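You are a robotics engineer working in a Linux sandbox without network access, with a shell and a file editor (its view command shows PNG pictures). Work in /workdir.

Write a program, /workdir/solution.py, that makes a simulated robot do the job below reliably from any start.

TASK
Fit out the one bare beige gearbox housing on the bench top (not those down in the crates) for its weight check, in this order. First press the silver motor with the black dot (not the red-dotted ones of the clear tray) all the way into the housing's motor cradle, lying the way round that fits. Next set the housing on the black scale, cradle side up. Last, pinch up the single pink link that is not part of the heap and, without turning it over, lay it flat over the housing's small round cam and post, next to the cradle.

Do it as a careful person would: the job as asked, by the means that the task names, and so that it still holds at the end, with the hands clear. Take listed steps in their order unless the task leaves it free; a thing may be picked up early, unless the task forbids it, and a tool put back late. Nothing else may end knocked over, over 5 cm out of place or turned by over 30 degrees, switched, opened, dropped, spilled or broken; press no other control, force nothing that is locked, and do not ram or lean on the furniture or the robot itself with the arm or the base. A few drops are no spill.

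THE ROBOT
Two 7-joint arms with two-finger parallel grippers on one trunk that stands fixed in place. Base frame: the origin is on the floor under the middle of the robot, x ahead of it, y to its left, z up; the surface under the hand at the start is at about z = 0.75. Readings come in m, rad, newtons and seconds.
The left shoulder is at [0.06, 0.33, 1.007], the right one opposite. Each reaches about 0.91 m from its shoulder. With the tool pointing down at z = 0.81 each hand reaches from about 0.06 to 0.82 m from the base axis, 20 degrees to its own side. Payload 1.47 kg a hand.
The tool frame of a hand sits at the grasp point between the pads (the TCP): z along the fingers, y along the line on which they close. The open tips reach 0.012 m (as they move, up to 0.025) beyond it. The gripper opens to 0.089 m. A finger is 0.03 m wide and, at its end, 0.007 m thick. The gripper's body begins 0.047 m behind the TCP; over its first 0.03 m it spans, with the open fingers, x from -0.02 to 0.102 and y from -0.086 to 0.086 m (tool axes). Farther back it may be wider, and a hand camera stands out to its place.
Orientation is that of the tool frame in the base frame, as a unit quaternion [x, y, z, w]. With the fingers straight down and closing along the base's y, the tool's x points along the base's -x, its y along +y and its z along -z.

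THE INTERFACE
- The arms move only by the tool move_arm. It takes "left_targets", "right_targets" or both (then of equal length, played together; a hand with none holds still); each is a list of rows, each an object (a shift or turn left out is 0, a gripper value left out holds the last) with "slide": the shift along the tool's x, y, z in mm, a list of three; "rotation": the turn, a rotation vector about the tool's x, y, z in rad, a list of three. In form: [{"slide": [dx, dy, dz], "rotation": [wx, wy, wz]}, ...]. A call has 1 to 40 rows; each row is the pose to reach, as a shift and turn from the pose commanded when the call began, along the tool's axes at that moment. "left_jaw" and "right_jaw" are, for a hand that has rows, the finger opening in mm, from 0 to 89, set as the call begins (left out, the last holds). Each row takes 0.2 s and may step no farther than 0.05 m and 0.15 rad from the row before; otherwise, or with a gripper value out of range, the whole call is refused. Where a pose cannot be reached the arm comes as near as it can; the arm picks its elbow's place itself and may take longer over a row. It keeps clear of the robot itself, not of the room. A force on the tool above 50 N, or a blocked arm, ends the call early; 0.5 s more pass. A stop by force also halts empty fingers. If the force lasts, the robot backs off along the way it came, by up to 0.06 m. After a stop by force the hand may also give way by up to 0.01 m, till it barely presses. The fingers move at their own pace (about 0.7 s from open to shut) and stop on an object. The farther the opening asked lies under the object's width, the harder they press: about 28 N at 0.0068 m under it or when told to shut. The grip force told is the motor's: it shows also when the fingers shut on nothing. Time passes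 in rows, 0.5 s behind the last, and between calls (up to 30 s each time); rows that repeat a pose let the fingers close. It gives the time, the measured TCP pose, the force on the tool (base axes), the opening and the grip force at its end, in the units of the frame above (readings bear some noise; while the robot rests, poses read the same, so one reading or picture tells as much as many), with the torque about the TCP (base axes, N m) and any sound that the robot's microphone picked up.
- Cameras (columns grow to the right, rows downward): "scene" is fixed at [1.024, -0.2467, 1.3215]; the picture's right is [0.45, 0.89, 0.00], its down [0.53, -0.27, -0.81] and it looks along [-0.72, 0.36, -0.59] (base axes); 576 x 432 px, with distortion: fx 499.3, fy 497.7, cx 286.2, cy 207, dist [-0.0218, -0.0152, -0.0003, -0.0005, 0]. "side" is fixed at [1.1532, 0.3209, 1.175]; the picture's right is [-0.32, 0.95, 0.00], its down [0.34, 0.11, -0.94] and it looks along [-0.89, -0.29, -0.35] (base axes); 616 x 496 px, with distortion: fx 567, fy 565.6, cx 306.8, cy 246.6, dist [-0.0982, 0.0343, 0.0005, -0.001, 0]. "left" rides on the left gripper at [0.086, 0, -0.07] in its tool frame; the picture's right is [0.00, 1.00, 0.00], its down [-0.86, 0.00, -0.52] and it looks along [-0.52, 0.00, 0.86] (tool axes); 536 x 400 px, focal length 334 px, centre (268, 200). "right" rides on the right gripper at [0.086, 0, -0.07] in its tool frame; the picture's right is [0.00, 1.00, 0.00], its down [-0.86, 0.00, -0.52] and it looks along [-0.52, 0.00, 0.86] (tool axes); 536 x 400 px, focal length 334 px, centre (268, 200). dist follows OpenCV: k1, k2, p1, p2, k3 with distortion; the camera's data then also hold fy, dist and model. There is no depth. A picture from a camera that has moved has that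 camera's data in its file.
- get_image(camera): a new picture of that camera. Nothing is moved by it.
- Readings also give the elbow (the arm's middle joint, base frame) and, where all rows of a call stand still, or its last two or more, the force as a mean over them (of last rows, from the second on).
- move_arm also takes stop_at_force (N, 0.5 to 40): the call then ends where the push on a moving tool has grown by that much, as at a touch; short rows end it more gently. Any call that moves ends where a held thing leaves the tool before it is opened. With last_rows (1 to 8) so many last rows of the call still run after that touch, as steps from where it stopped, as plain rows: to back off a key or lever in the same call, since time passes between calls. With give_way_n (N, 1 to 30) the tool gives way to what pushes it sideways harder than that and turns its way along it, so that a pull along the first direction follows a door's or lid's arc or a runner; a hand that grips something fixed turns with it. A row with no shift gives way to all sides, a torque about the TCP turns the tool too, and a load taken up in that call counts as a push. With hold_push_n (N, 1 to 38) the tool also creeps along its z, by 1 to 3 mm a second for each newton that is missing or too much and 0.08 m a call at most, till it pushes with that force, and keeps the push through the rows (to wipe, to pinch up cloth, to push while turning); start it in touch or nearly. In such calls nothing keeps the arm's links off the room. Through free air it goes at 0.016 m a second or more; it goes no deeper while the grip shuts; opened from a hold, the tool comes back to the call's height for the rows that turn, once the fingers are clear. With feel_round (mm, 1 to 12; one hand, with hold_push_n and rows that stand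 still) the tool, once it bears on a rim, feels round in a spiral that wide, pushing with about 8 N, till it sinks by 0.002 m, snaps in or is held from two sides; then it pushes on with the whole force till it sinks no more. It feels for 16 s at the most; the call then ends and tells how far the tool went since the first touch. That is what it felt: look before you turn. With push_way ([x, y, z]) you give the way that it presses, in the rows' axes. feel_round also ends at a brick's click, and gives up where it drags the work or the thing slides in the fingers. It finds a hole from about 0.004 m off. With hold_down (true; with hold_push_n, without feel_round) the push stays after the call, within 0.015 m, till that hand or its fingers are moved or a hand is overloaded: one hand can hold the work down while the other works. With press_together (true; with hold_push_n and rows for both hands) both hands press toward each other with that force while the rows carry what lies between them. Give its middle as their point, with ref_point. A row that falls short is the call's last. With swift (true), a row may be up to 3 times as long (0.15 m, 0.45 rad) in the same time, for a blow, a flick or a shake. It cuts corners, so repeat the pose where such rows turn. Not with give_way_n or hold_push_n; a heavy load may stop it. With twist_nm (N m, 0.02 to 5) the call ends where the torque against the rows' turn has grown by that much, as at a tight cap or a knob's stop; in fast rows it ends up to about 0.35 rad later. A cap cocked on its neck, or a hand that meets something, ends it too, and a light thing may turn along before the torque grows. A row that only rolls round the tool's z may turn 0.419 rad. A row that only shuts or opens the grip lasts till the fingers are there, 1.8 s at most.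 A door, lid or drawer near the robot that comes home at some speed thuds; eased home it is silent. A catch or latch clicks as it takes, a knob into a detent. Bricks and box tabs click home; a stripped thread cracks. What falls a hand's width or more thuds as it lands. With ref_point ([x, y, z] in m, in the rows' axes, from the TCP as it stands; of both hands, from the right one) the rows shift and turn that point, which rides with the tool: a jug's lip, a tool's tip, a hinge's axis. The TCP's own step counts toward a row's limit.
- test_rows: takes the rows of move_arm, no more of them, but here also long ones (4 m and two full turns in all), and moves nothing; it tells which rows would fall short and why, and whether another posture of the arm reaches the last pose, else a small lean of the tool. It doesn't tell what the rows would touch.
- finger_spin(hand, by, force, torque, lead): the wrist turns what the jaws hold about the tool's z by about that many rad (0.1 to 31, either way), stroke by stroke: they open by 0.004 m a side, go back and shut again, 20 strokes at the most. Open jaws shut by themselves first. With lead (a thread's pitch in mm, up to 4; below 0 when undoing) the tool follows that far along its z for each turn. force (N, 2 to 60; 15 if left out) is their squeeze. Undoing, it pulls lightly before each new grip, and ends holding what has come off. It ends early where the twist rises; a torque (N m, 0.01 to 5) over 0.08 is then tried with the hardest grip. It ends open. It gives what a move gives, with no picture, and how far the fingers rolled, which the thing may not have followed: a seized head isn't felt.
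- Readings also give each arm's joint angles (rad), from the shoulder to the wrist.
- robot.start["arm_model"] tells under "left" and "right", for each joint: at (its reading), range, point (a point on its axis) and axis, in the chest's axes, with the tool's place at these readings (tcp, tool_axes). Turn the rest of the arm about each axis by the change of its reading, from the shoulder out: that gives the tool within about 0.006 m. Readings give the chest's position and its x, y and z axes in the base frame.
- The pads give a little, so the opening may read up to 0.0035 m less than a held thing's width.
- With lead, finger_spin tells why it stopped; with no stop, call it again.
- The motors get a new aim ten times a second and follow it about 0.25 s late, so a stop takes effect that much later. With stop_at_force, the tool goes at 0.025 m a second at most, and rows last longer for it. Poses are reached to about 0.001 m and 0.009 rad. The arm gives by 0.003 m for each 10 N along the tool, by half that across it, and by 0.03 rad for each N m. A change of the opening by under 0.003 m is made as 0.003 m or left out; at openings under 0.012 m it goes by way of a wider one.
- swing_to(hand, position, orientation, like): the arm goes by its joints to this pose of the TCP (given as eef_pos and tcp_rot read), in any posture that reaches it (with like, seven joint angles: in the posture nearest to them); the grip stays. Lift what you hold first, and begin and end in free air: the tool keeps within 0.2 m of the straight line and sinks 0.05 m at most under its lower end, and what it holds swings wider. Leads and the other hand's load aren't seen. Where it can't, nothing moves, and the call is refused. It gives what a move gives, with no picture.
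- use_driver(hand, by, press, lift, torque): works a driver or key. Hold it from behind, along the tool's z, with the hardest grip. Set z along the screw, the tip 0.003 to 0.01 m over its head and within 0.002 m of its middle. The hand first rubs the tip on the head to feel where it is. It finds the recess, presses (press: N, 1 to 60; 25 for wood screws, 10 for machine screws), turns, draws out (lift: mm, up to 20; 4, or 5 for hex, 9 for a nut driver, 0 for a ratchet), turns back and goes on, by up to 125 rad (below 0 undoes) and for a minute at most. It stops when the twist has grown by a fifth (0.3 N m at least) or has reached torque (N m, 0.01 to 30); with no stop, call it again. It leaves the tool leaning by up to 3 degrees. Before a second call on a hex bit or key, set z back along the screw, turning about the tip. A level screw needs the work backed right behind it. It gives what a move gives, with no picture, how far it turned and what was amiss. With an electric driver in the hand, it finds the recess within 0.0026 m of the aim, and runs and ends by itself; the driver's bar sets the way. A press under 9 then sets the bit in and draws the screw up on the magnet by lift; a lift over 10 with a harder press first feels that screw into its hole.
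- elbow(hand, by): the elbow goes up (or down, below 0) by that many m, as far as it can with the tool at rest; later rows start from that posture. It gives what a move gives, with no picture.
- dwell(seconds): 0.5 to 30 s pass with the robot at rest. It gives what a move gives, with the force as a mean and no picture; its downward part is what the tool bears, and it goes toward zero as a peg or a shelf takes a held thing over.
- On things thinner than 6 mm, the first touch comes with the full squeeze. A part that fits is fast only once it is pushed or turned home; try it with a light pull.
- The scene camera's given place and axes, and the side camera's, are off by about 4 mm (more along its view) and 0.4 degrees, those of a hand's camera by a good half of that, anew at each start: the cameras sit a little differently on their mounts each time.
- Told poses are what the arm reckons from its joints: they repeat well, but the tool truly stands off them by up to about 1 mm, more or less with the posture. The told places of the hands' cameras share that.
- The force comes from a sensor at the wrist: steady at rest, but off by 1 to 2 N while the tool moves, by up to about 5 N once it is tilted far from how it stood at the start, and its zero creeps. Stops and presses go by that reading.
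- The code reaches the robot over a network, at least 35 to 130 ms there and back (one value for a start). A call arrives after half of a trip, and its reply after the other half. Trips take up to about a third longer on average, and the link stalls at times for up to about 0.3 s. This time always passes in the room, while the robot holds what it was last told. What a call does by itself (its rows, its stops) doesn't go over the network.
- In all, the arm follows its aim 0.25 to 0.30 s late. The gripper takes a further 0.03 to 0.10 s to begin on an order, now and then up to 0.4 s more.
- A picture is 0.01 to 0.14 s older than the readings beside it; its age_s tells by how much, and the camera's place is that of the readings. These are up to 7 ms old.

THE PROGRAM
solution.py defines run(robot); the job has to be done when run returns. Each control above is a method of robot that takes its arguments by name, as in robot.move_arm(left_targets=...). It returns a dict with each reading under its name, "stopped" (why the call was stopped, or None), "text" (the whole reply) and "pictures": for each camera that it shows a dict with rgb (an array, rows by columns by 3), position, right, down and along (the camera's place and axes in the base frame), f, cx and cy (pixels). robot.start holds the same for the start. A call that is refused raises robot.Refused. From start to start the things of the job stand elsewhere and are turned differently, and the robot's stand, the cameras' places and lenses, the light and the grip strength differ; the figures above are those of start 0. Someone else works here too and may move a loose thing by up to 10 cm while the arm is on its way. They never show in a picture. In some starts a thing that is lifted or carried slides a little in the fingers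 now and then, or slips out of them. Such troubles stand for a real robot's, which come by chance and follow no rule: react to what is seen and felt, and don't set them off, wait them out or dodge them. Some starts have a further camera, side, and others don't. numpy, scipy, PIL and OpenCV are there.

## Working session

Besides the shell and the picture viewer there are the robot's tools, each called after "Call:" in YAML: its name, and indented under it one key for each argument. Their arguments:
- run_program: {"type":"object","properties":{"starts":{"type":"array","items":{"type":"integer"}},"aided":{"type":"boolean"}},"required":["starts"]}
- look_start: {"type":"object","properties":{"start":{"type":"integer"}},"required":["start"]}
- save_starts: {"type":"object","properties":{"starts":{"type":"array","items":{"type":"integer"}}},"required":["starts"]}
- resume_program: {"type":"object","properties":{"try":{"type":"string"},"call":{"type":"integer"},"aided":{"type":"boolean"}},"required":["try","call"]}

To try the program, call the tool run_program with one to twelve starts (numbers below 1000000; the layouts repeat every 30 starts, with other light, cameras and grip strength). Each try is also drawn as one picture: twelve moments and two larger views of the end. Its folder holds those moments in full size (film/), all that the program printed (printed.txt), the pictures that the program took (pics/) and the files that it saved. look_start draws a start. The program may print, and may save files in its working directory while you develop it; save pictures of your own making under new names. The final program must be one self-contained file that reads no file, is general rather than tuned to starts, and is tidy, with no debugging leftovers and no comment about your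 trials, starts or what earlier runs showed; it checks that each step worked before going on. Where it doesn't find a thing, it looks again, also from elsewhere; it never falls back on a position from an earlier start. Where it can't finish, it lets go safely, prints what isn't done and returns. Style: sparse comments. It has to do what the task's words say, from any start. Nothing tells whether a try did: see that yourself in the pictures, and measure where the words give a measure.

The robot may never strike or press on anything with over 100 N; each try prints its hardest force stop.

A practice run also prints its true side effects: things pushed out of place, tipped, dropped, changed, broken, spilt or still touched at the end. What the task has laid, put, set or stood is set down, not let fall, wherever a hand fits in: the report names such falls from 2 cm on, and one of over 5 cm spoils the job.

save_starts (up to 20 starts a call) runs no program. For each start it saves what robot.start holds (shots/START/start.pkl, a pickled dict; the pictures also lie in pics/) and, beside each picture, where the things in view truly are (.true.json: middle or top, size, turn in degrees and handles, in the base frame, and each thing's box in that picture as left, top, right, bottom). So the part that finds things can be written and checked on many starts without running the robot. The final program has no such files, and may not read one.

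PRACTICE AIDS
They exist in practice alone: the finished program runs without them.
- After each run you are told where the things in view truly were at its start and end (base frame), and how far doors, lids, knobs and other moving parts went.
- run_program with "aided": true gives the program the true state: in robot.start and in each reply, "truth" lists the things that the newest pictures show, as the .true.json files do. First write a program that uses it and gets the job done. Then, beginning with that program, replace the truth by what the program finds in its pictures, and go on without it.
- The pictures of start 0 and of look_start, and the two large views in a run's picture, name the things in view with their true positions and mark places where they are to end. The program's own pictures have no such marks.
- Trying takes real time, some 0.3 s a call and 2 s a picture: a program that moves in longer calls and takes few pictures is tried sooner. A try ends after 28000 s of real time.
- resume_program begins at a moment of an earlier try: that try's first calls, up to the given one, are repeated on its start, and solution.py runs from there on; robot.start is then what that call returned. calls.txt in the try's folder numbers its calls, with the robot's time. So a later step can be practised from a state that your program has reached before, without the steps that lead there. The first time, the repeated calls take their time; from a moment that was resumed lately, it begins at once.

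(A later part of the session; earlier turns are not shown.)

Call:
run_program:
  starts: [65,66,68,69,70,71,72,73]

```text
start 65: the program ran to its end; ended at 276 s after 188 calls; force stops 0; side effects: none; picture: runs/037_start65/film.png
truly, at the start (base frame, m): bare housing middle [0.448, 0.116, 0.761], turned -9.0 degrees; parts scale pan top [0.627, -0.12, 0.768], turned 90.0 degrees; crank link middle [0.5, -0.085, 0.752], turned -48.0 degrees; cam and post top [0.465, 0.129, 0.765], turned -9.0 degrees; reject dish middle [0.59, 0.085, 0.762], turned 90.0 degrees; black-dotted motor middle [0.493, 0.03, 0.757], turned 90.0 degrees; parts scale middle [0.645, -0.12, 0.759], turned 90.0 degrees; marker pen middle [0.66, 0.08, 0.759], turned 102.0 degrees; rubber stamp middle [0.7, -0.27, 0.789], turned -180.0 degrees; parts scale tare button middle [0.731, -0.065, 0.769], slid to -0.0 (shut 0.0, open 0.002); toy motor middle [0.775, 0.132, 0.772], turned 92.0 degrees; toy motor middle [0.775, 0.107, 0.772], turned 91.0 degrees; toy motor middle [0.776, 0.082, 0.772], turned 93.0 degrees; ink pad middle [0.625, -0.375, 0.758], turned 90.0 degrees; toy motor middle [0.777, 0.057, 0.772], turned 92.0 degrees; toy motor middle [0.817, 0.158, 0.772], turned 91.0 degrees
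truly, at the end (base frame, m): bare housing middle [0.627, -0.121, 0.779], turned 180.0 degrees; parts scale pan top [0.627, -0.12, 0.768], turned 90.0 degrees; crank link middle [0.613, -0.137, 0.785], turned 180.0 degrees; cam and post top [0.612, -0.137, 0.783], turned 180.0 degrees; black-dotted motor middle [0.642, -0.157, 0.777], turned 180.0 degrees; parts scale middle [0.645, -0.12, 0.759], turned 90.0 degrees; parts scale tare button middle [0.731, -0.065, 0.769], slid to -0.0 (shut 0.0, open 0.002); rubber stamp middle [0.7, -0.27, 0.789], turned -180.0 degrees; piece counter middle [0.8, -0.035, 0.759], turned 90.0 degrees; contact arm middle [0.856, -0.15, 0.826], turned to 100.0 degrees (shut -4.0, open 100.0); count key middle [0.818, -0.044, 0.768], slid to -0.0 (shut 0.0, open 0.002); marker pen middle [0.66, 0.08, 0.759], turned 102.0 degrees; reject dish middle [0.59, 0.085, 0.762], turned 90.0 degrees; zero key middle [0.818, -0.02, 0.768], slid to -0.0 (shut 0.0, open 0.002); toy motor middle [0.777, 0.057, 0.772], turned 92.0 degrees; toy motor middle [0.776, 0.082, 0.772], turned 93.0 degrees
truly, parts that move: parts scale tare button slides from 0 (shut) to 2 (open) mm: -0 at the start, -0 to -0 on the way, -0 at the end; contact arm turns from -4 (shut) to 100 (open) degrees: 100 at the start, 100 to 100 on the way, 100 at the end; count key slides from 0 (shut) to 2 (open) mm: -0 at the start, -0 to -0 on the way, -0 at the end; zero key slides from 0 (shut) to 2 (open) mm: -0 at the start, -0 to -0 on the way, -0 at the end
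Trying again: the motor left the fingers

start 66: the program ran to its end; ended at 252 s after 251 calls; force stops 0; side effects: none; picture: runs/037_start66/film.png
truly, at the start (base frame, m): bare housing middle [0.325, 0.175, 0.761], turned 163.0 degrees; parts scale pan top [0.577, -0.12, 0.768], turned 90.0 degrees; crank link middle [0.377, -0.031, 0.752], turned -118.0 degrees; cam and post top [0.307, 0.164, 0.765], turned 163.0 degrees; parts scale middle [0.595, -0.12, 0.759], turned 90.0 degrees; black-dotted motor middle [0.443, 0.03, 0.757], turned 90.0 degrees; parts scale tare button middle [0.681, -0.065, 0.769], slid to -0.0 (shut 0.0, open 0.002); reject dish middle [0.54, 0.085, 0.762], turned 90.0 degrees; rubber stamp middle [0.65, -0.27, 0.789], turned -180.0 degrees; marker pen middle [0.61, 0.08, 0.759], turned 102.0 degrees; contact arm middle [0.806, -0.15, 0.826], turned to 100.0 degrees (shut -4.0, open 100.0); piece counter middle [0.75, -0.035, 0.759], turned 90.0 degrees; toy motor middle [0.727, 0.057, 0.772], turned 92.0 degrees; count key middle [0.768, -0.044, 0.768], slid to -0.0 (shut 0.0, open 0.002); zero key middle [0.768, -0.02, 0.768], slid to -0.0 (shut 0.0, open 0.002); toy motor middle [0.726, 0.082, 0.772], turned 93.0 degrees
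truly, at the end (base frame, m): bare housing middle [0.577, -0.12, 0.779], turned -180.0 degrees; parts scale pan top [0.577, -0.12, 0.768], turned 90.0 degrees; crank link middle [0.563, -0.137, 0.785], turned -179.0 degrees; cam and post top [0.562, -0.136, 0.783], turned -180.0 degrees; black-dotted motor middle [0.593, -0.156, 0.777], turned -180.0 degrees; parts scale middle [0.595, -0.12, 0.759], turned 90.0 degrees; parts scale tare button middle [0.681, -0.065, 0.769], slid to -0.0 (shut 0.0, open 0.002); rubber stamp middle [0.65, -0.27, 0.789], turned -180.0 degrees; piece counter middle [0.75, -0.035, 0.759], turned 90.0 degrees; contact arm middle [0.806, -0.15, 0.826], turned to 100.0 degrees (shut -4.0, open 100.0); count key middle [0.768, -0.044, 0.768], slid to -0.0 (shut 0.0, open 0.002); marker pen middle [0.61, 0.08, 0.759], turned 102.0 degrees; reject dish middle [0.54, 0.085, 0.762], turned 90.0 degrees; zero key middle [0.768, -0.02, 0.768], slid to -0.0 (shut 0.0, open 0.002); toy motor middle [0.727, 0.057, 0.772], turned 92.0 degrees; toy motor middle [0.726, 0.082, 0.772], turned 93.0 degrees
truly, parts that move: parts scale tare button slides from 0 (shut) to 2 (open) mm: -0 at the start, -0 to -0 on the way, -0 at the end; contact arm turns from -4 (shut) to 100 (open) degrees: 100 at the start, 100 to 100 on the way, 100 at the end; count key slides from 0 (shut) to 2 (open) mm: -0 at the start, -0 to -0 on the way, -0 at the end; zero key slides from 0 (shut) to 2 (open) mm: -0 at the start, -0 to -0 on the way, -0 at the end

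start 68: the program ran to its end; ended at 309 s after 247 calls; force stops 0; side effects: none; picture: runs/037_start68/film.png
truly, at the start (base frame, m): bare housing middle [0.435, 0.239, 0.761], turned 121.0 degrees; parts scale pan top [0.577, -0.12, 0.768], turned 90.0 degrees; crank link middle [0.43, -0.008, 0.752], turned -15.0 degrees; cam and post top [0.414, 0.243, 0.765], turned 121.0 degrees; parts scale middle [0.595, -0.12, 0.759], turned 90.0 degrees; black-dotted motor middle [0.443, 0.03, 0.757], turned 90.0 degrees; rubber stamp middle [0.65, -0.27, 0.789], turned -180.0 degrees; parts scale tare button middle [0.681, -0.065, 0.769], slid to -0.0 (shut 0.0, open 0.002); reject dish middle [0.54, 0.085, 0.762], turned 90.0 degrees; marker pen middle [0.61, 0.08, 0.759], turned 102.0 degrees; ink pad middle [0.575, -0.375, 0.758], turned 90.0 degrees; contact arm middle [0.806, -0.15, 0.826], turned to 100.0 degrees (shut -4.0, open 100.0); piece counter middle [0.75, -0.035, 0.759], turned 90.0 degrees; toy motor middle [0.727, 0.057, 0.772], turned 92.0 degrees; count key middle [0.768, -0.044, 0.768], slid to -0.0 (shut 0.0, open 0.002); zero key middle [0.768, -0.02, 0.768], slid to -0.0 (shut 0.0, open 0.002)
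truly, at the end (base frame, m): bare housing middle [0.577, -0.119, 0.779], turned -180.0 degrees; parts scale pan top [0.577, -0.12, 0.768], turned 90.0 degrees; crank link middle [0.564, -0.135, 0.785], turned -180.0 degrees; cam and post top [0.563, -0.134, 0.783], turned -180.0 degrees; black-dotted motor middle [0.593, -0.155, 0.777], turned -180.0 degrees; parts scale middle [0.595, -0.12, 0.759], turned 90.0 degrees; parts scale tare button middle [0.681, -0.065, 0.769], slid to -0.0 (shut 0.0, open 0.002); rubber stamp middle [0.65, -0.27, 0.789], turned -180.0 degrees; piece counter middle [0.75, -0.035, 0.759], turned 90.0 degrees; contact arm middle [0.806, -0.15, 0.826], turned to 100.0 degrees (shut -4.0, open 100.0); count key middle [0.768, -0.044, 0.768], slid to -0.0 (shut 0.0, open 0.002); marker pen middle [0.61, 0.08, 0.759], turned 102.0 degrees; reject dish middle [0.54, 0.085, 0.762], turned 90.0 degrees; zero key middle [0.768, -0.02, 0.768], slid to -0.0 (shut 0.0, open 0.002); toy motor middle [0.727, 0.057, 0.772], turned 92.0 degrees; toy motor middle [0.726, 0.082, 0.772], turned 93.0 degrees
truly, parts that move: parts scale tare button slides from 0 (shut) to 2 (open) mm: -0 at the start, -0 to -0 on the way, -0 at the end; contact arm turns from -4 (shut) to 100 (open) degrees: 100 at the start, 100 to 100 on the way, 100 at the end; count key slides from 0 (shut) to 2 (open) mm: -0 at the start, -0 to -0 on the way, -0 at the end; zero key slides from 0 (shut) to 2 (open) mm: -0 at the start, -0 to -0 on the way, -0 at the end
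Trying again: the housing shifted in the fingers
Trying again: the link shifted in the fingers

start 69: the program ran to its end; ended at 236 s after 215 calls; force stops 0; side effects: none; picture: runs/037_start69/film.png
truly, at the start (base frame, m): bare housing middle [0.388, 0.149, 0.761], turned -54.0 degrees; parts scale pan top [0.577, -0.12, 0.768], turned 90.0 degrees; crank link middle [0.382, -0.077, 0.752], turned -139.0 degrees; cam and post top [0.409, 0.146, 0.765], turned -54.0 degrees; parts scale middle [0.595, -0.12, 0.759], turned 90.0 degrees; black-dotted motor middle [0.443, 0.03, 0.757], turned 90.0 degrees; rubber stamp middle [0.65, -0.27, 0.789], turned -180.0 degrees; reject dish middle [0.54, 0.085, 0.762], turned 90.0 degrees; ink pad middle [0.575, -0.375, 0.758], turned 90.0 degrees; parts scale tare button middle [0.681, -0.065, 0.769], slid to -0.0 (shut 0.0, open 0.002); marker pen middle [0.61, 0.08, 0.759], turned 102.0 degrees; contact arm middle [0.806, -0.15, 0.826], turned to 100.0 degrees (shut -4.0, open 100.0); toy motor middle [0.725, 0.132, 0.772], turned 92.0 degrees; piece counter middle [0.75, -0.035, 0.759], turned 90.0 degrees; toy motor middle [0.725, 0.106, 0.772], turned 91.0 degrees; count key middle [0.768, -0.044, 0.768], slid to -0.0 (shut 0.0, open 0.002)
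truly, at the end (base frame, m): bare housing middle [0.577, -0.119, 0.779], turned 180.0 degrees; parts scale pan top [0.577, -0.12, 0.768], turned 90.0 degrees; crank link middle [0.563, -0.135, 0.785], turned -180.0 degrees; cam and post top [0.562, -0.134, 0.783], turned 180.0 degrees; black-dotted motor middle [0.592, -0.155, 0.777], turned 180.0 degrees; parts scale middle [0.595, -0.12, 0.759], turned 90.0 degrees; parts scale tare button middle [0.681, -0.065, 0.769], slid to -0.0 (shut 0.0, open 0.002); rubber stamp middle [0.65, -0.27, 0.789], turned -180.0 degrees; piece counter middle [0.75, -0.035, 0.759], turned 90.0 degrees; count key middle [0.768, -0.044, 0.768], slid to -0.0 (shut 0.0, open 0.002); marker pen middle [0.61, 0.08, 0.759], turned 102.0 degrees; reject dish middle [0.54, 0.085, 0.762], turned 90.0 degrees; zero key middle [0.768, -0.02, 0.768], slid to -0.0 (shut 0.0, open 0.002); toy motor middle [0.727, 0.057, 0.772], turned 92.0 degrees; toy motor middle [0.726, 0.082, 0.772], turned 93.0 degrees; toy motor middle [0.77, 0.058, 0.772], turned 92.0 degrees
truly, parts that move: parts scale tare button slides from 0 (shut) to 2 (open) mm: -0 at the start, -0 to -0 on the way, -0 at the end; contact arm turns from -4 (shut) to 100 (open) degrees: 100 at the start, 100 to 100 on the way, 100 at the end; count key slides from 0 (shut) to 2 (open) mm: -0 at the start, -0 to -0 on the way, -0 at the end; zero key slides from 0 (shut) to 2 (open) mm: -0 at the start, -0 to -0 on the way, -0 at the end

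start 70: the program ran to its end; ended at 311 s after 220 calls; force stops 0; side effects: none; picture: runs/037_start70/film.png
truly, at the start (base frame, m): bare housing middle [0.314, 0.194, 0.761], turned -66.0 degrees; parts scale pan top [0.577, -0.07, 0.768], turned 90.0 degrees; crank link middle [0.439, 0.04, 0.752], turned -23.0 degrees; cam and post top [0.334, 0.187, 0.765], turned -66.0 degrees; parts scale middle [0.595, -0.07, 0.759], turned 90.0 degrees; black-dotted motor middle [0.443, 0.08, 0.757], turned 90.0 degrees; parts scale tare button middle [0.681, -0.015, 0.769], slid to -0.0 (shut 0.0, open 0.002); reject dish middle [0.54, 0.135, 0.762], turned 90.0 degrees; rubber stamp middle [0.65, -0.22, 0.789], turned -180.0 degrees; marker pen middle [0.61, 0.13, 0.759], turned 102.0 degrees; ink pad middle [0.575, -0.325, 0.758], turned 90.0 degrees; contact arm middle [0.806, -0.1, 0.826], turned to 100.0 degrees (shut -4.0, open 100.0); piece counter middle [0.75, 0.015, 0.759], turned 90.0 degrees; toy motor middle [0.727, 0.107, 0.772], turned 92.0 degrees; count key middle [0.768, 0.006, 0.768], slid to -0.0 (shut 0.0, open 0.002); zero key middle [0.768, 0.03, 0.768], slid to -0.0 (shut 0.0, open 0.002)
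truly, at the end (base frame, m): bare housing middle [0.578, -0.069, 0.779], turned -180.0 degrees; parts scale pan top [0.577, -0.07, 0.768], turned 90.0 degrees; crank link middle [0.564, -0.086, 0.785], turned -179.0 degrees; cam and post top [0.563, -0.084, 0.783], turned -180.0 degrees; black-dotted motor middle [0.593, -0.105, 0.777], turned -180.0 degrees; parts scale middle [0.595, -0.07, 0.759], turned 90.0 degrees; parts scale tare button middle [0.681, -0.015, 0.769], slid to -0.0 (shut 0.0, open 0.002); rubber stamp middle [0.65, -0.22, 0.789], turned -180.0 degrees; piece counter middle [0.75, 0.015, 0.759], turned 90.0 degrees; count key middle [0.768, 0.006, 0.768], slid to -0.0 (shut 0.0, open 0.002); marker pen middle [0.61, 0.13, 0.759], turned 102.0 degrees; reject dish middle [0.54, 0.135, 0.762], turned 90.0 degrees; zero key middle [0.768, 0.03, 0.768], slid to -0.0 (shut 0.0, open 0.002); toy motor middle [0.727, 0.107, 0.772], turned 92.0 degrees; toy motor middle [0.726, 0.132, 0.772], turned 93.0 degrees; toy motor middle [0.77, 0.108, 0.772], turned 92.0 degrees
truly, parts that move: parts scale tare button slides from 0 (shut) to 2 (open) mm: -0 at the start, -0 to -0 on the way, -0 at the end; contact arm turns from -4 (shut) to 100 (open) degrees: 100 at the start, 100 to 100 on the way, 100 at the end; count key slides from 0 (shut) to 2 (open) mm: -0 at the start, -0 to -0 on the way, -0 at the end; zero key slides from 0 (shut) to 2 (open) mm: -0 at the start, -0 to -0 on the way, -0 at the end
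Trying again: the motor left the fingers
Trying again: the motor left the fingers
Trying again: the motor left the fingers

start 71: the program ran to its end; ended at 542 s after 368 calls; force stops 0; side effects: none; picture: runs/037_start71/film.png
truly, at the start (base frame, m): bare housing middle [0.468, 0.231, 0.761], turned 44.0 degrees; parts scale pan top [0.577, -0.12, 0.768], turned 90.0 degrees; crank link middle [0.338, -0.072, 0.752], turned -4.0 degrees; cam and post top [0.468, 0.253, 0.765], turned 44.0 degrees; parts scale middle [0.595, -0.12, 0.759], turned 90.0 degrees; black-dotted motor middle [0.443, 0.03, 0.757], turned 90.0 degrees; reject dish middle [0.54, 0.085, 0.762], turned 90.0 degrees; marker pen middle [0.61, 0.08, 0.759], turned 102.0 degrees; parts scale tare button middle [0.681, -0.065, 0.769], slid to -0.0 (shut 0.0, open 0.002); rubber stamp middle [0.65, -0.27, 0.789], turned -180.0 degrees; toy motor middle [0.725, 0.131, 0.772], turned 92.0 degrees; toy motor middle [0.725, 0.106, 0.772], turned 91.0 degrees; toy motor middle [0.726, 0.081, 0.772], turned 92.0 degrees; toy motor middle [0.767, 0.157, 0.772], turned 90.0 degrees; ink pad middle [0.575, -0.375, 0.758], turned 90.0 degrees; toy motor middle [0.768, 0.132, 0.772], turned 92.0 degrees
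truly, at the end (base frame, m): bare housing middle [0.577, -0.118, 0.779], turned -180.0 degrees; parts scale pan top [0.577, -0.12, 0.768], turned 90.0 degrees; crank link middle [0.564, -0.135, 0.785], turned -180.0 degrees; cam and post top [0.563, -0.134, 0.783], turned -180.0 degrees; black-dotted motor middle [0.593, -0.154, 0.777], turned 180.0 degrees; parts scale middle [0.595, -0.12, 0.759], turned 90.0 degrees; parts scale tare button middle [0.681, -0.065, 0.769], slid to -0.0 (shut 0.0, open 0.002); rubber stamp middle [0.65, -0.27, 0.789], turned -180.0 degrees; piece counter middle [0.75, -0.035, 0.759], turned 90.0 degrees; count key middle [0.768, -0.044, 0.768], slid to -0.0 (shut 0.0, open 0.002); marker pen middle [0.61, 0.08, 0.759], turned 102.0 degrees; reject dish middle [0.54, 0.085, 0.762], turned 90.0 degrees; zero key middle [0.768, -0.02, 0.768], slid to -0.0 (shut 0.0, open 0.002); toy motor middle [0.727, 0.056, 0.772], turned 91.0 degrees; toy motor middle [0.726, 0.081, 0.772], turned 92.0 degrees; toy motor middle [0.77, 0.057, 0.772], turned 91.0 degrees
truly, parts that move: parts scale tare button slides from 0 (shut) to 2 (open) mm: -0 at the start, -0 to -0 on the way, -0 at the end; contact arm turns from -4 (shut) to 100 (open) degrees: 100 at the start, 100 to 100 on the way, 100 at the end; count key slides from 0 (shut) to 2 (open) mm: -0 at the start, -0 to -0 on the way, -0 at the end; zero key slides from 0 (shut) to 2 (open) mm: -0 at the start, -0 to -0 on the way, -0 at the end
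Trying again: the motor left the fingers
Trying again: the motor left the fingers
Trying again: the housing left the fingers

start 72: the program ran to its end; ended at 319 s after 239 calls; force stops 0; side effects: none; picture: runs/037_start72/film.png
truly, at the start (base frame, m): bare housing middle [0.404, 0.119, 0.761], turned 126.0 degrees; parts scale pan top [0.627, -0.12, 0.768], turned 90.0 degrees; crank link middle [0.429, -0.083, 0.752], turned 41.0 degrees; cam and post top [0.382, 0.121, 0.765], turned 126.0 degrees; rubber stamp middle [0.7, -0.27, 0.789], turned -180.0 degrees; parts scale middle [0.645, -0.12, 0.759], turned 90.0 degrees; ink pad middle [0.625, -0.375, 0.758], turned 90.0 degrees; contact arm middle [0.856, -0.15, 0.826], turned to 100.0 degrees (shut -4.0, open 100.0); parts scale tare button middle [0.731, -0.065, 0.769], slid to -0.0 (shut 0.0, open 0.002); motor tester plug middle [0.8, -0.45, 0.802], turned 90.0 degrees; reject dish middle [0.59, 0.085, 0.762], turned 90.0 degrees; black-dotted motor middle [0.493, 0.03, 0.757], turned 90.0 degrees; motor tester cord middle [0.873, -0.348, 0.765]; count key middle [0.818, -0.044, 0.768], slid to -0.0 (shut 0.0, open 0.002); piece counter middle [0.8, -0.035, 0.759], turned 90.0 degrees; marker pen middle [0.66, 0.08, 0.759], turned 102.0 degrees
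truly, at the end (base frame, m): bare housing middle [0.628, -0.119, 0.779], turned -180.0 degrees; parts scale pan top [0.627, -0.12, 0.768], turned 90.0 degrees; crank link middle [0.614, -0.135, 0.785], turned 179.0 degrees; cam and post top [0.613, -0.134, 0.783], turned -180.0 degrees; black-dotted motor middle [0.643, -0.155, 0.777], turned -180.0 degrees; parts scale middle [0.645, -0.12, 0.759], turned 90.0 degrees; parts scale tare button middle [0.731, -0.065, 0.769], slid to -0.0 (shut 0.0, open 0.002); rubber stamp middle [0.7, -0.27, 0.789], turned -180.0 degrees; piece counter middle [0.8, -0.035, 0.759], turned 90.0 degrees; contact arm middle [0.856, -0.15, 0.826], turned to 100.0 degrees (shut -4.0, open 100.0); count key middle [0.818, -0.044, 0.768], slid to -0.0 (shut 0.0, open 0.002); marker pen middle [0.66, 0.08, 0.759], turned 102.0 degrees; zero key middle [0.818, -0.02, 0.768], slid to -0.0 (shut 0.0, open 0.002); reject dish middle [0.59, 0.085, 0.762], turned 90.0 degrees; toy motor middle [0.777, 0.057, 0.772], turned 92.0 degrees; toy motor middle [0.776, 0.082, 0.772], turned 93.0 degrees
truly, parts that move: contact arm turns from -4 (shut) to 100 (open) degrees: 100 at the start, 100 to 100 on the way, 100 at the end; parts scale tare button slides from 0 (shut) to 2 (open) mm: -0 at the start, -0 to -0 on the way, -0 at the end; count key slides from 0 (shut) to 2 (open) mm: -0 at the start, -0 to -0 on the way, -0 at the end; zero key slides from 0 (shut) to 2 (open) mm: -0 at the start, -0 to -0 on the way, -0 at the end
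Trying again: the motor shifted in the fingers
Trying again: the housing shifted in the fingers
Trying again: the link shifted in the fingers

start 73: the program ran to its end; ended at 254 s after 218 calls; force stops 0; side effects: none; picture: runs/037_start73/film.png
truly, at the start (base frame, m): bare housing middle [0.391, 0.18, 0.761], turned -59.0 degrees; parts scale pan top [0.577, -0.07, 0.768], turned 90.0 degrees; crank link middle [0.333, 0.028, 0.752], turned 97.0 degrees; cam and post top [0.412, 0.176, 0.765], turned -59.0 degrees; parts scale middle [0.595, -0.07, 0.759], turned 90.0 degrees; reject dish middle [0.54, 0.135, 0.762], turned 90.0 degrees; black-dotted motor middle [0.443, 0.08, 0.757], turned 90.0 degrees; rubber stamp middle [0.65, -0.22, 0.789], turned -180.0 degrees; marker pen middle [0.61, 0.13, 0.759], turned 102.0 degrees; parts scale tare button middle [0.681, -0.015, 0.769], slid to -0.0 (shut 0.0, open 0.002); ink pad middle [0.575, -0.325, 0.758], turned 90.0 degrees; toy motor middle [0.725, 0.181, 0.772], turned 92.0 degrees; toy motor middle [0.725, 0.156, 0.772], turned 91.0 degrees; contact arm middle [0.806, -0.1, 0.826], turned to 100.0 degrees (shut -4.0, open 100.0); toy motor middle [0.726, 0.131, 0.772], turned 92.0 degrees; toy motor middle [0.767, 0.207, 0.772], turned 90.0 degrees
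truly, at the end (base frame, m): bare housing middle [0.577, -0.07, 0.779], turned -180.0 degrees; parts scale pan top [0.577, -0.07, 0.768], turned 90.0 degrees; crank link middle [0.563, -0.087, 0.785], turned 180.0 degrees; cam and post top [0.562, -0.086, 0.783], turned -180.0 degrees; black-dotted motor middle [0.593, -0.106, 0.777], turned -180.0 degrees; parts scale middle [0.595, -0.07, 0.759], turned 90.0 degrees; parts scale tare button middle [0.681, -0.015, 0.769], slid to -0.0 (shut 0.0, open 0.002); rubber stamp middle [0.65, -0.22, 0.789], turned -180.0 degrees; piece counter middle [0.75, 0.015, 0.759], turned 90.0 degrees; contact arm middle [0.806, -0.1, 0.826], turned to 100.0 degrees (shut -4.0, open 100.0); count key middle [0.768, 0.006, 0.768], slid to -0.0 (shut 0.0, open 0.002); marker pen middle [0.61, 0.13, 0.759], turned 102.0 degrees; zero key middle [0.768, 0.03, 0.768], slid to -0.0 (shut 0.0, open 0.002); reject dish middle [0.54, 0.135, 0.762], turned 90.0 degrees; toy motor middle [0.727, 0.106, 0.772], turned 91.0 degrees; toy motor middle [0.726, 0.131, 0.772], turned 92.0 degrees
truly, parts that move: parts scale tare button slides from 0 (shut) to 2 (open) mm: -0 at the start, -0 to -0 on the way, -0 at the end; contact arm turns from -4 (shut) to 100 (open) degrees: 100 at the start, 100 to 100 on the way, 100 at the end; count key slides from 0 (shut) to 2 (open) mm: -0 at the start, -0 to -0 on the way, -0 at the end; zero key slides from 0 (shut) to 2 (open) mm: -0 at the start, -0 to -0 on the way, -0 at the end
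Trying again: the link shifted in the fingers
```

```bash
cd /workdir/dev; cat q1_vision.py q2_models.py
```

```text
"""Fit the motor into the gearbox housing, set the housing on the scale and lay the link on it.

Lengths are in mm and poses are 4x4 matrices. Parts are located by fitting edge models of them to
the hand cameras' pictures; each camera is calibrated against its own fingers.
"""
from contextlib import suppress

import cv2
import numpy as np
from scipy.ndimage import maximum_filter1d
from scipy.spatial.transform import Rotation

UP = np.array([0.0, 0.0, 1.0])
LUMA, WARM, PINK, DARK = range(4)
TABLE, PAN = 750.0, 768.0
PRESS, WEIGH, LAY = STEPS = ("press the motor into its cradle", "set the housing on the scale",
                             "lay the link over the cam and post")


def frame(p=(0, 0, 0), rotvec=(0, 0, 0)):
    t = np.eye(4)
    t[:3, :3] = Rotation.from_rotvec(rotvec).as_matrix()
    t[:3, 3] = p
    return t


def flat(x, y, z, yaw):
    return frame((x, y, z), (0, 0, yaw))


def inv(t):
    out = np.eye(4)
    out[:3, :3] = t[:3, :3].T
    out[:3, 3] = -t[:3, :3].T @ t[:3, 3]
    return out


def apply(t, points):
    return np.asarray(points, float) @ t[:3, :3].T + t[:3, 3]


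def rotvec_of(t):
    return Rotation.from_matrix(t[:3, :3]).as_rotvec()


def yaw_of(t):
    return np.arctan2(t[1, 0], t[0, 0])


def tilt_of(t):
    return np.arccos(np.clip(abs(t[2, 2]), 0, 1))


def leans(pose):
    return tilt_of(pose) > 0.08


def wrap(angle):
    return (angle + np.pi) % (2 * np.pi) - np.pi


def unit(v):
    v = np.asarray(v, float)
    return v / (np.linalg.norm(v, axis=-1, keepdims=True) + 1e-12)


def raised(pose, z):
    return frame((0, 0, z)) @ pose


def levelled(pose, z=None):
    return flat(*pose[:2, 3], pose[2, 3] if z is None else z, yaw_of(pose))


def spacing(a, b):
    return np.linalg.norm(a[:2, 3] - b[:2, 3])


DOWN = frame(rotvec=(np.pi, 0, 0))
MOUNT = frame((85.7, 0, -70.5), (0, -0.5436, 0)) @ flat(0, 0, 0, np.pi / 2)


def pointing_down(x, y, z, heading):
    """Tool pose with the fingers down and the camera on the side that heading points to."""
    return flat(x, y, z, heading) @ DOWN


def overhead(x, y, height):
    """Tool pose at which the hand's camera looks straight down from that height over the table."""
    return flat(x, y, TABLE + height, -np.pi / 2) @ DOWN @ inv(MOUNT)


def tip_reach(opening):
    """How far the finger tips stand beyond the TCP; they swing on 55 mm links."""
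    return np.sqrt(55.0 ** 2 - (opening / 2 - 9.3) ** 2) - 29.6


# ---------------------------------------------------------------- edge models

def edges(points, tangents, normals, channel, signed=True):
    """Rows of point, tangent, the way in which the channel rises, channel, sign known, foot height."""
    rows = np.zeros((len(points), 12))
    rows[:, :3], rows[:, 3:6], rows[:, 6:9] = points, unit(tangents), unit(normals)
    rows[:, 9], rows[:, 10], rows[:, 11] = channel, signed, np.nan
    return rows


def line(a, b, normal, channel=LUMA, signed=True, pitch=1.0):
    a, b = np.array(a, float), np.array(b, float)
    count = max(2, int(np.linalg.norm(b - a) / pitch) + 1)
    return edges(np.linspace(a, b, count), b - a, normal, channel, signed)


def x_edge(x, y0, y1, z, side, **options):
    return line((x, y0, z), (x, y1, z), (side, 0, 0), **options)


def y_edge(y, x0, x1, z, side, **options):
    return line((x0, y, z), (x1, y, z), (0, side, 0), **options)


def arc(x, y, z, r, side, start=0, end=360, channel=LUMA, signed=True, pitch=0.6):
    count = max(4, int(np.radians(end - start) * r / pitch))
    a = np.radians(start + (np.arange(count) + 0.5) * (end - start) / count)
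    out = np.stack([np.cos(a), np.sin(a), 0 * a], -1)
    return edges((x, y, z) + r * out, np.cross(UP, out), side * out, channel, signed)


def outline(rows, channel, foot=0.0):
    """Make top edges of upright walls into a silhouette, seen at the foot where they face the camera."""
    rows = np.vstack(rows)
    rows[:, 9], rows[:, 11] = channel, foot
    return rows


class Model:
    """Edges of a part and its height map, which tells the edges that are hidden."""

    def __init__(self, rows, height=None):
        self.rows = np.vstack(rows)
        self.height = height

    def mirrored(self):
        return Model([self.rows * (1, -1, 1, 1, -1, 1, 1, -1, 1, 1, 1, 1)], lambda x, y: self.height(x, -y))

    def seen_from(self, eye):
        rows = self.rows.copy()
        sil = ~np.isnan(rows[:, 11])
        facing = sil & (np.sum((eye - rows[:, :3]) * rows[:, 6:9], 1) < 0)
        rows[facing, 2] = rows[facing, 11]
        if self.height is None:
            return rows
        start = rows[:, :3] - 0.5 * sil[:, None] * rows[:, 6:9]
        ray = eye - start
        ray /= np.maximum(ray[:, 2:], 1e-3)
        rise = np.arange(-19.0, 19.0, 0.4)
        path = start[:, None] + rise[None, :, None] * ray[:, None]
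        inside = (self.height(path[..., 0], path[..., 1]) > path[..., 2] + 0.15) & (path[..., 2] > 0)
        return rows[~(inside & (sil[:, None] | (rise > 0.7))).any(1)]


def height_map(shapes, half=70.0, cell=0.2):
    """shapes are (mask function, height) pairs; later ones overwrite earlier ones."""
    x, y = np.meshgrid(*[np.arange(-half, half, cell)] * 2)
    grid = np.zeros(x.shape, np.float32)
    for mask, z in shapes:
        grid[mask(x, y)] = z

    def height(px, py):
        col, row = (np.clip(np.round((v + half) / cell), 0, len(grid) - 1).astype(int) for v in (px, py))
        return grid[row, col]
    return height


def box(x0, x1, y0, y1, r=0.0):
    return lambda x, y: np.hypot(x - np.clip(x, x0 + r, x1 - r), y - np.clip(y, y0 + r, y1 - r)) <= r


def disc(cx, cy, r):
    return lambda x, y: np.hypot(x - cx, y - cy) <= r


# ---------------------------------------------------------------- pictures

class View:
    """A hand camera's picture, with the poses of the camera and the tool when it was taken."""

    def __init__(self, picture, opening, correction=np.eye(4)):
        told = np.eye(4)
        axes = np.array([picture[k] for k in ("right", "down", "along")], float).T
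        told[:3, :3] = Rotation.from_matrix(axes).as_matrix()
        told[:3, 3] = 1000 * np.asarray(picture["position"])
        self.tool = told @ inv(MOUNT)
        self.camera = told @ correction
        self.opening = opening
        self.f = picture["f"]
        self.centre = np.array([picture["cx"], picture["cy"]]) - 0.5
        rgb = cv2.GaussianBlur(np.asarray(picture["rgb"], np.float32), (0, 0), 0.5)
        self.size = np.array(rgb.shape[1::-1])
        self.rgb = rgb * self.white_balance(rgb)
        r, g, b = np.moveaxis(self.rgb, -1, 0)
        luma = (r + g + b) / 3
        self.channels = [np.ascontiguousarray(c, np.float32) for c in (luma, r - b, r + b - 2 * g, -luma)]
        self.fingers = self.finger_mask()

    @staticmethod
    def white_balance(rgb):
        pixels = rgb[::4, ::4].reshape(-1, 3)
        top = pixels.max(1)
        pale = pixels[(top - pixels.min(1) < 0.28 * top) & (top > 70) & (top < 250)]
        if len(pale) < 300:
            return np.ones(3, np.float32)
        tint = np.median(pale / pale.mean(1, keepdims=True), 0)
        return (1 / tint).astype(np.float32)

    def project(self, points):
        q = apply(inv(self.camera), points)
        return self.f * q[..., :2] / np.maximum(q[..., 2:], 1.0) + self.centre

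    def ground(self, pixels, z):
        """Where the rays through pixels meet the level z."""
        pixels = np.asarray(pixels, float)
        rays = np.concatenate([(pixels - self.centre) / self.f, np.ones_like(pixels[..., :1])], -1)
        rays = rays @ self.camera[:3, :3].T
        return self.camera[:3, 3] + rays * (z - self.camera[2, 3]) / np.minimum(rays[..., 2:], -1e-3)

    def hull_mask(self, solids, grow=2):
        mask = np.zeros(self.size[::-1], np.uint8)
        for corners in solids:
            pixels = np.clip(self.project(corners), -3000, 3000).astype(np.float32)
            cv2.fillConvexPoly(mask, np.round(cv2.convexHull(pixels)).astype(np.int32), 1)
        return cv2.dilate(mask, np.ones((2 * grow + 1,) * 2, np.uint8)) > 0

    def finger_mask(self):
        y, z = self.opening / 2, tip_reach(self.opening)
        blocks = [(15, y + 2, y + 7, z, z - 40), (14, y, y + 2, z - 1, z - 40), (9, y + 2, y + 15, z - 10, z - 45)]
        solids = [corners_of(-x, x, s * y0, s * y1, z1, z0) for x, y0, y1, z0, z1 in blocks for s in (-1, 1)]
        for s in (-1, 1):
            knuckle = corners_of(-20, 20, s * (y + 1), s * (y + 21), z - 45, z - 31)
            solids.append(np.vstack([knuckle, corners_of(-20, 20, s * 12, s * 50, -50, -48)]))
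        solids.append(corners_of(-30, 30, -60, 60, -60, -42))
        return self.hull_mask([apply(self.tool, s) for s in solids], grow=1)

    def covered(self, mask, pixels):
        inside = np.all((pixels > 2) & (pixels < self.size - 3), -1)
        cols, rows = np.moveaxis(np.clip(np.round(pixels), 0, self.size - 1).astype(int), -1, 0)
        return ~inside | mask[rows, cols]

    def sample(self, image, pixels):
        pixels = pixels.astype(np.float32)
        return cv2.remap(image, pixels[..., 0], pixels[..., 1], cv2.INTER_CUBIC, borderMode=cv2.BORDER_REPLICATE)


def corners_of(x0, x1, y0, y1, z0, z1):
    return np.array([(x, y, z) for x in (x0, x1) for y in (y0, y1) for z in (z0, z1)], float)


def project_edges(view, rows, pose):
    """Pixels of model edge points, with the picture directions along and across the edges."""
    points = apply(pose, rows[:, :3])
    pixels = view.project(points)
    along = unit(view.project(points + 0.2 * rows[:, 3:6] @ pose[:3, :3].T) - pixels)
    side = view.project(points + 0.2 * rows[:, 6:9] @ pose[:3, :3].T) - pixels
    across = along[:, ::-1] * (1, -1)
    return pixels, along, across * np.sign(np.sum(across * side, 1) + 1e-12)[:, None]


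def match_edges(view, rows, pose, reach, mask):
    """For each model edge point, the nearest strong picture edge across it, within reach pixels."""
    pixels, along, across = project_edges(view, rows, pose)
    keep = ~view.covered(mask, pixels)
    rows, pixels, along, across = rows[keep], pixels[keep], along[keep], across[keep]
    if not len(rows):
        return rows, pixels, across, np.zeros(0)
    steps = np.arange(-reach - 1, reach + 1.01, 0.25)
    probe = pixels[:, None] + steps[None, :, None] * across[:, None]
    profile = np.zeros(probe.shape[:2], np.float32)
    for channel in np.unique(rows[:, 9]).astype(int):
        own = rows[:, 9] == channel
        profile[own] = sum(view.sample(view.channels[channel], probe[own] + k * along[own, None])
                           for k in (-0.6, 0.6)) / 2
    level = view.sample(view.channels[LUMA], probe).mean(1, keepdims=True) + 25
    slope = (profile[:, 4:] - profile[:, :-4]) / level
    slope = np.where(rows[:, 10:11] > 0, slope, np.abs(slope))
    left, mid, right = slope[:, :-2], slope[:, 1:-1], slope[:, 2:]
    steps = steps[3:-3]
    peak = (mid >= left) & (mid > right) & ~view.covered(mask, probe[:, 3:-3])
    merit = np.where(peak, mid, 0).clip(0) * np.exp(-0.5 * (steps / (0.8 * reach)) ** 2)
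    pick = (np.arange(len(rows)), merit.argmax(1))
    bend = np.minimum(left[pick] - 2 * mid[pick] + right[pick], -1e-9)
    offset = steps[pick[1]] + 0.25 * np.clip(0.5 * (left[pick] - right[pick]) / bend, -1, 1)
    weight = np.where(merit[pick] > 0, np.clip((mid[pick] - 0.03) / 0.1, 0, 1), 0)
    return rows, pixels + offset[:, None] * across, across, weight


def fit_pose(sights, start, slack, reaches=(5, 3, 2, 1.5, 1.5), prior=None):
    """Fit a pose to (view, model, mask) sights. slack bounds its shift and turn from prior, in its own axes.

    Returns the pose and the share of the visible model edges that the pictures bear out.
    """
    pose = start.copy()
    prior = start if prior is None else prior
    stiffness = np.diag(1 / np.square(slack))
    share = 0.0
    for reach in reaches:
        matches = []
        for view, model, mask in sights:
            rows = model.seen_from(apply(inv(pose), view.camera[:3, 3]))
            matches.append((view, *match_edges(view, rows, pose, reach, mask)))
        if sum(len(m[1]) for m in matches) < 12:
            return pose, 0.0
        for scale in np.geomspace(reach, max(0.3, reach / 5), 5):
            away = inv(prior) @ pose
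            lhs, rhs = stiffness.copy(), stiffness @ np.r_[away[:3, 3], rotvec_of(away)]
            agreed = []
            for view, rows, found, across, weight in matches:
                to_camera = inv(view.camera) @ pose
                q = apply(to_camera, rows[:, :3])
                error = np.sum((view.f * q[:, :2] / q[:, 2:] + view.centre - found) * across, 1)
                pull = np.c_[across, -np.sum(across * q[:, :2], 1) / q[:, 2]] * view.f / q[:, 2:]
                pull = pull @ to_camera[:3, :3]
                jacobian = np.c_[pull, np.cross(rows[:, :3], pull)]
                w = weight / (1 + (error / scale) ** 2) ** 2 / 0.6 ** 2
                lhs += jacobian.T @ (w[:, None] * jacobian)
                rhs += jacobian.T @ (w * error)
                agreed.append(np.minimum(1, 2 * weight) * (np.abs(error) < 0.7))
            step = -np.linalg.solve(lhs, rhs)
            pose = pose @ frame(step[:3], step[3:])
            share = np.concatenate(agreed).mean()
    return pose, share


# ---------------------------------------------------------------- the parts

def finger_model(opening):
    y, z = opening / 2, tip_reach(opening)
    rows = []
    for s in (-1, 1):
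        rows += [line((16.2, s * (y + 2.8), z - 3.3), (16.2, s * (y + 6.2), z - 3.3), UP, pitch=0.3),
                 line((16.2, s * (y + 6.88), z - 4.3), (16.2, s * (y + 6.88), z - 14), (0, s, 0)),
                 line((11, s * (y - 0.03), z - 2.07), (-11, s * (y - 0.03), z - 2.07), (0, -s, 0), pitch=1.5),
                 line((-14.2, s * (y - 0.03), z - 8), (-14.2, s * (y - 0.03), z - 28), (0, -s, 0), pitch=1.5)]
        if opening < 50:
            rows.append(line((7.9, s * (y + 10), z - 12), (7.9, s * (y + 12.5), z - 12), UP, pitch=0.3))
    return Model(rows)


def slot(cx, cy, r, half=1.24, angle=0.869):
    dx, dy = half * np.cos(angle), half * np.sin(angle)

    def mask(x, y):
        k = np.clip(((x - cx) * dx + (y - cy) * dy) / half ** 2, -1, 1)
        return np.hypot(x - cx - k * dx, y - cy - k * dy) <= r
    return mask


# Housing: origin at its foot, y towards the cradle end. Link: x from the small ring to the oval one.
# Motor: origin under its middle, y towards the end cap. Scale: under the pan, x towards the display.
HOUSING_HEIGHT = height_map([
    (box(-29.2, 22.6, -30, 60, 10), 13.5), (box(-27.8, 21.1, -30, 58.4, 8.6), 2), (box(-27.8, 21.1, -19, 23.7), 9.6),
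    (box(-27.8, 21.1, -19, -6.6), 12.3), (box(-29.2, 22.6, -60.5, -18.7), 19.4), (box(-5.3, -4, 24, 54.2), 11.5),
    (disc(3.67, 38.93, 3.6), 19.55), (disc(15.64, 52, 2.5), 14.5), (disc(-24.2, -11.15, 2.3), 14.6),
    (disc(2.75, 15.45, 3.3), 13.8), (disc(2.75, 15.45, 1.9), 18), (disc(18.27, 15.5, 5.5), 14.2),
    (disc(18.27, 15.5, 4.1), 18), (disc(25.4, -38.4, 2.8), 14.8)])
HOUSING_OUTLINE = outline([
    x_edge(-29.24, -17, 49, 13.55, 1, pitch=2), x_edge(-28.97, -58, -21, 18.75, 1, pitch=2),
    x_edge(22.66, 24, 49, 13.55, -1, pitch=2), x_edge(22.66, -17, 8, 13.55, -1, pitch=2),
    y_edge(59.88, -18, 12, 13.55, -1, pitch=2), y_edge(-60.7, -27, 15, 18.75, 1, pitch=2),
    arc(-18.82, 49.46, 13.55, 10.42, -1, 90, 180, pitch=2), arc(12.24, 49.46, 13.55, 10.42, -1, 0, 90, pitch=2)], WARM)
HOUSING_MODEL = Model([
    HOUSING_OUTLINE, arc(18.27, 15.5, 14.23, 5.6, 1, channel=WARM, pitch=0.9),
    arc(17.28, 15.5, 18.29, 1.08, 1, pitch=0.4), arc(2.75, 15.45, 18.01, 0.75, 1, pitch=0.35),
    arc(2.75, 15.45, 18.01, 1.9, -1), arc(3.67, 38.93, 19.56, 1.96, 1), arc(3.67, 38.93, 19.56, 3.6, -1),
    arc(15.63, 51.99, 14.48, 0.92, 1, pitch=0.5), arc(-24.17, -11.14, 14.67, 0.96, 1, pitch=0.5),
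    arc(-20.24, 12.85, 9.57, 1.55, 1), arc(-26.59, -30.65, 19.39, 0.82, 1, pitch=0.5),
    x_edge(-27.82, -14, 48, 13.44, -1, pitch=2), x_edge(21.15, 25, 48, 13.44, 1, pitch=2),
    y_edge(58.39, -18, 12, 13.44, 1, pitch=2), x_edge(-19.89, 17.3, 22.5, 9.64, -1, pitch=0.7),
    x_edge(-12.64, 17.3, 22.5, 9.64, 1, pitch=0.7), y_edge(16.38, -19, -13.5, 9.64, -1, pitch=0.7),
    y_edge(23.66, 6, 14, 9.64, -1), y_edge(6.07, -7, 0.5, 9.64, -1), y_edge(1.66, -7, 0.5, 9.64, 1),
    x_edge(11.97, -39.5, -31, 19.16, -1), x_edge(14.05, -39.5, -31, 19.16, 1)], HOUSING_HEIGHT)

LINK_HEIGHT = height_map([
    (slot(5.2, -0.45, 7.1), 1.3), (box(-8, 0, -2.7, 1.8), 1.6), (slot(5.2, -0.45, 5.8), 1.95),
    (slot(5.2, -0.45, 4.75), 0), (disc(-10.3, -0.47, 3.7), 2.25), (disc(-10.3, -0.47, 2.35), 0),
    (disc(11.32, 6.9, 2.55), 2.5)], half=20, cell=0.1)
LINK_MODEL = Model([
    outline([arc(-10.34, -0.45, 2.69, 3.66, -1, 50, 310)], PINK, 0.08),
    outline([arc(-10.34, -0.45, 2.34, 2.16, 1)], PINK, 0.7),
    outline([arc(6, 0.46, 2.12, 4.7, 1, -45, 145), arc(4.44, -1.4, 2.12, 4.7, 1, 135, 325)], PINK, 0.48),
    outline([arc(6, 0.46, 1.7, 7.12, -1, -48, 18), arc(6, 0.46, 1.7, 7.12, -1, 85, 148),
             arc(4.44, -1.4, 1.7, 7.12, -1, 205, 328)], PINK, -0.13),
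    outline([arc(11.32, 6.99, 2.6, 2.66, -1, -40, 140, pitch=0.5)], PINK),
    outline([y_edge(1.7, -6, -3.5, 2.1, -1, pitch=0.6), y_edge(-2.5, -6, -3.5, 2.1, 1, pitch=0.6)], PINK),
    arc(11.32, 6.99, 2.97, 0.77, 1, pitch=0.5)], LINK_HEIGHT)

MOTOR_MODEL = Model([
    arc(0, 7.38, 15, 2.78, 1, 125, 415, pitch=0.45), y_edge(-6.95, -3.3, 3.3, 15, -1, pitch=0.8),
    y_edge(-6.03, -3.3, 3.3, 15, 1, pitch=0.8), y_edge(-8.68, -5.5, 5.5, 15, 1, signed=False, pitch=1.5),
    *[rows for s in (-1, 1) for rows in (
        x_edge(3.89 * s, -6.6, -6.4, 15, s), y_edge(10.2, 2.5 * s, 6 * s, 14.9, -1, pitch=0.8),
        x_edge(6.69 * s, -8, 9, 15, -s, signed=False, pitch=1.3), y_edge(11.7, 4 * s, 4.8 * s, 15.2, 1, channel=WARM),
        x_edge(3.41 * s, 12.2, 14.6, 15.2, s, channel=WARM, pitch=0.55),
        x_edge(5.4 * s, 12.2, 14.6, 15.2, -s, channel=WARM, pitch=0.55))]])

SCALE_MODEL = Model([
    outline([x_edge(-92, -62, 62, 15.3, 1, pitch=5), x_edge(128.2, -62, 62, 15.3, -1, pitch=5),
             y_edge(-85, -70, 106, 15.3, 1, pitch=5), y_edge(85, -70, 106, 15.3, -1, pitch=5),
             *[arc(x, y, 15.3, 20.6, -1, a, a + 90, pitch=5) for x, y, a in
               ((107.6, 64.4, 0), (-71.4, 64.4, 90), (-71.4, -64.4, 180), (107.6, -64.4, 270))]], DARK, 3),
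    x_edge(91.9, -28, 28, 18, 1, pitch=3), x_edge(116.5, -28, 28, 18, -1, pitch=3),
    y_edge(-30.3, 95, 114, 18, 1, pitch=3), y_edge(30.3, 95, 114, 18, -1, pitch=3)])
```

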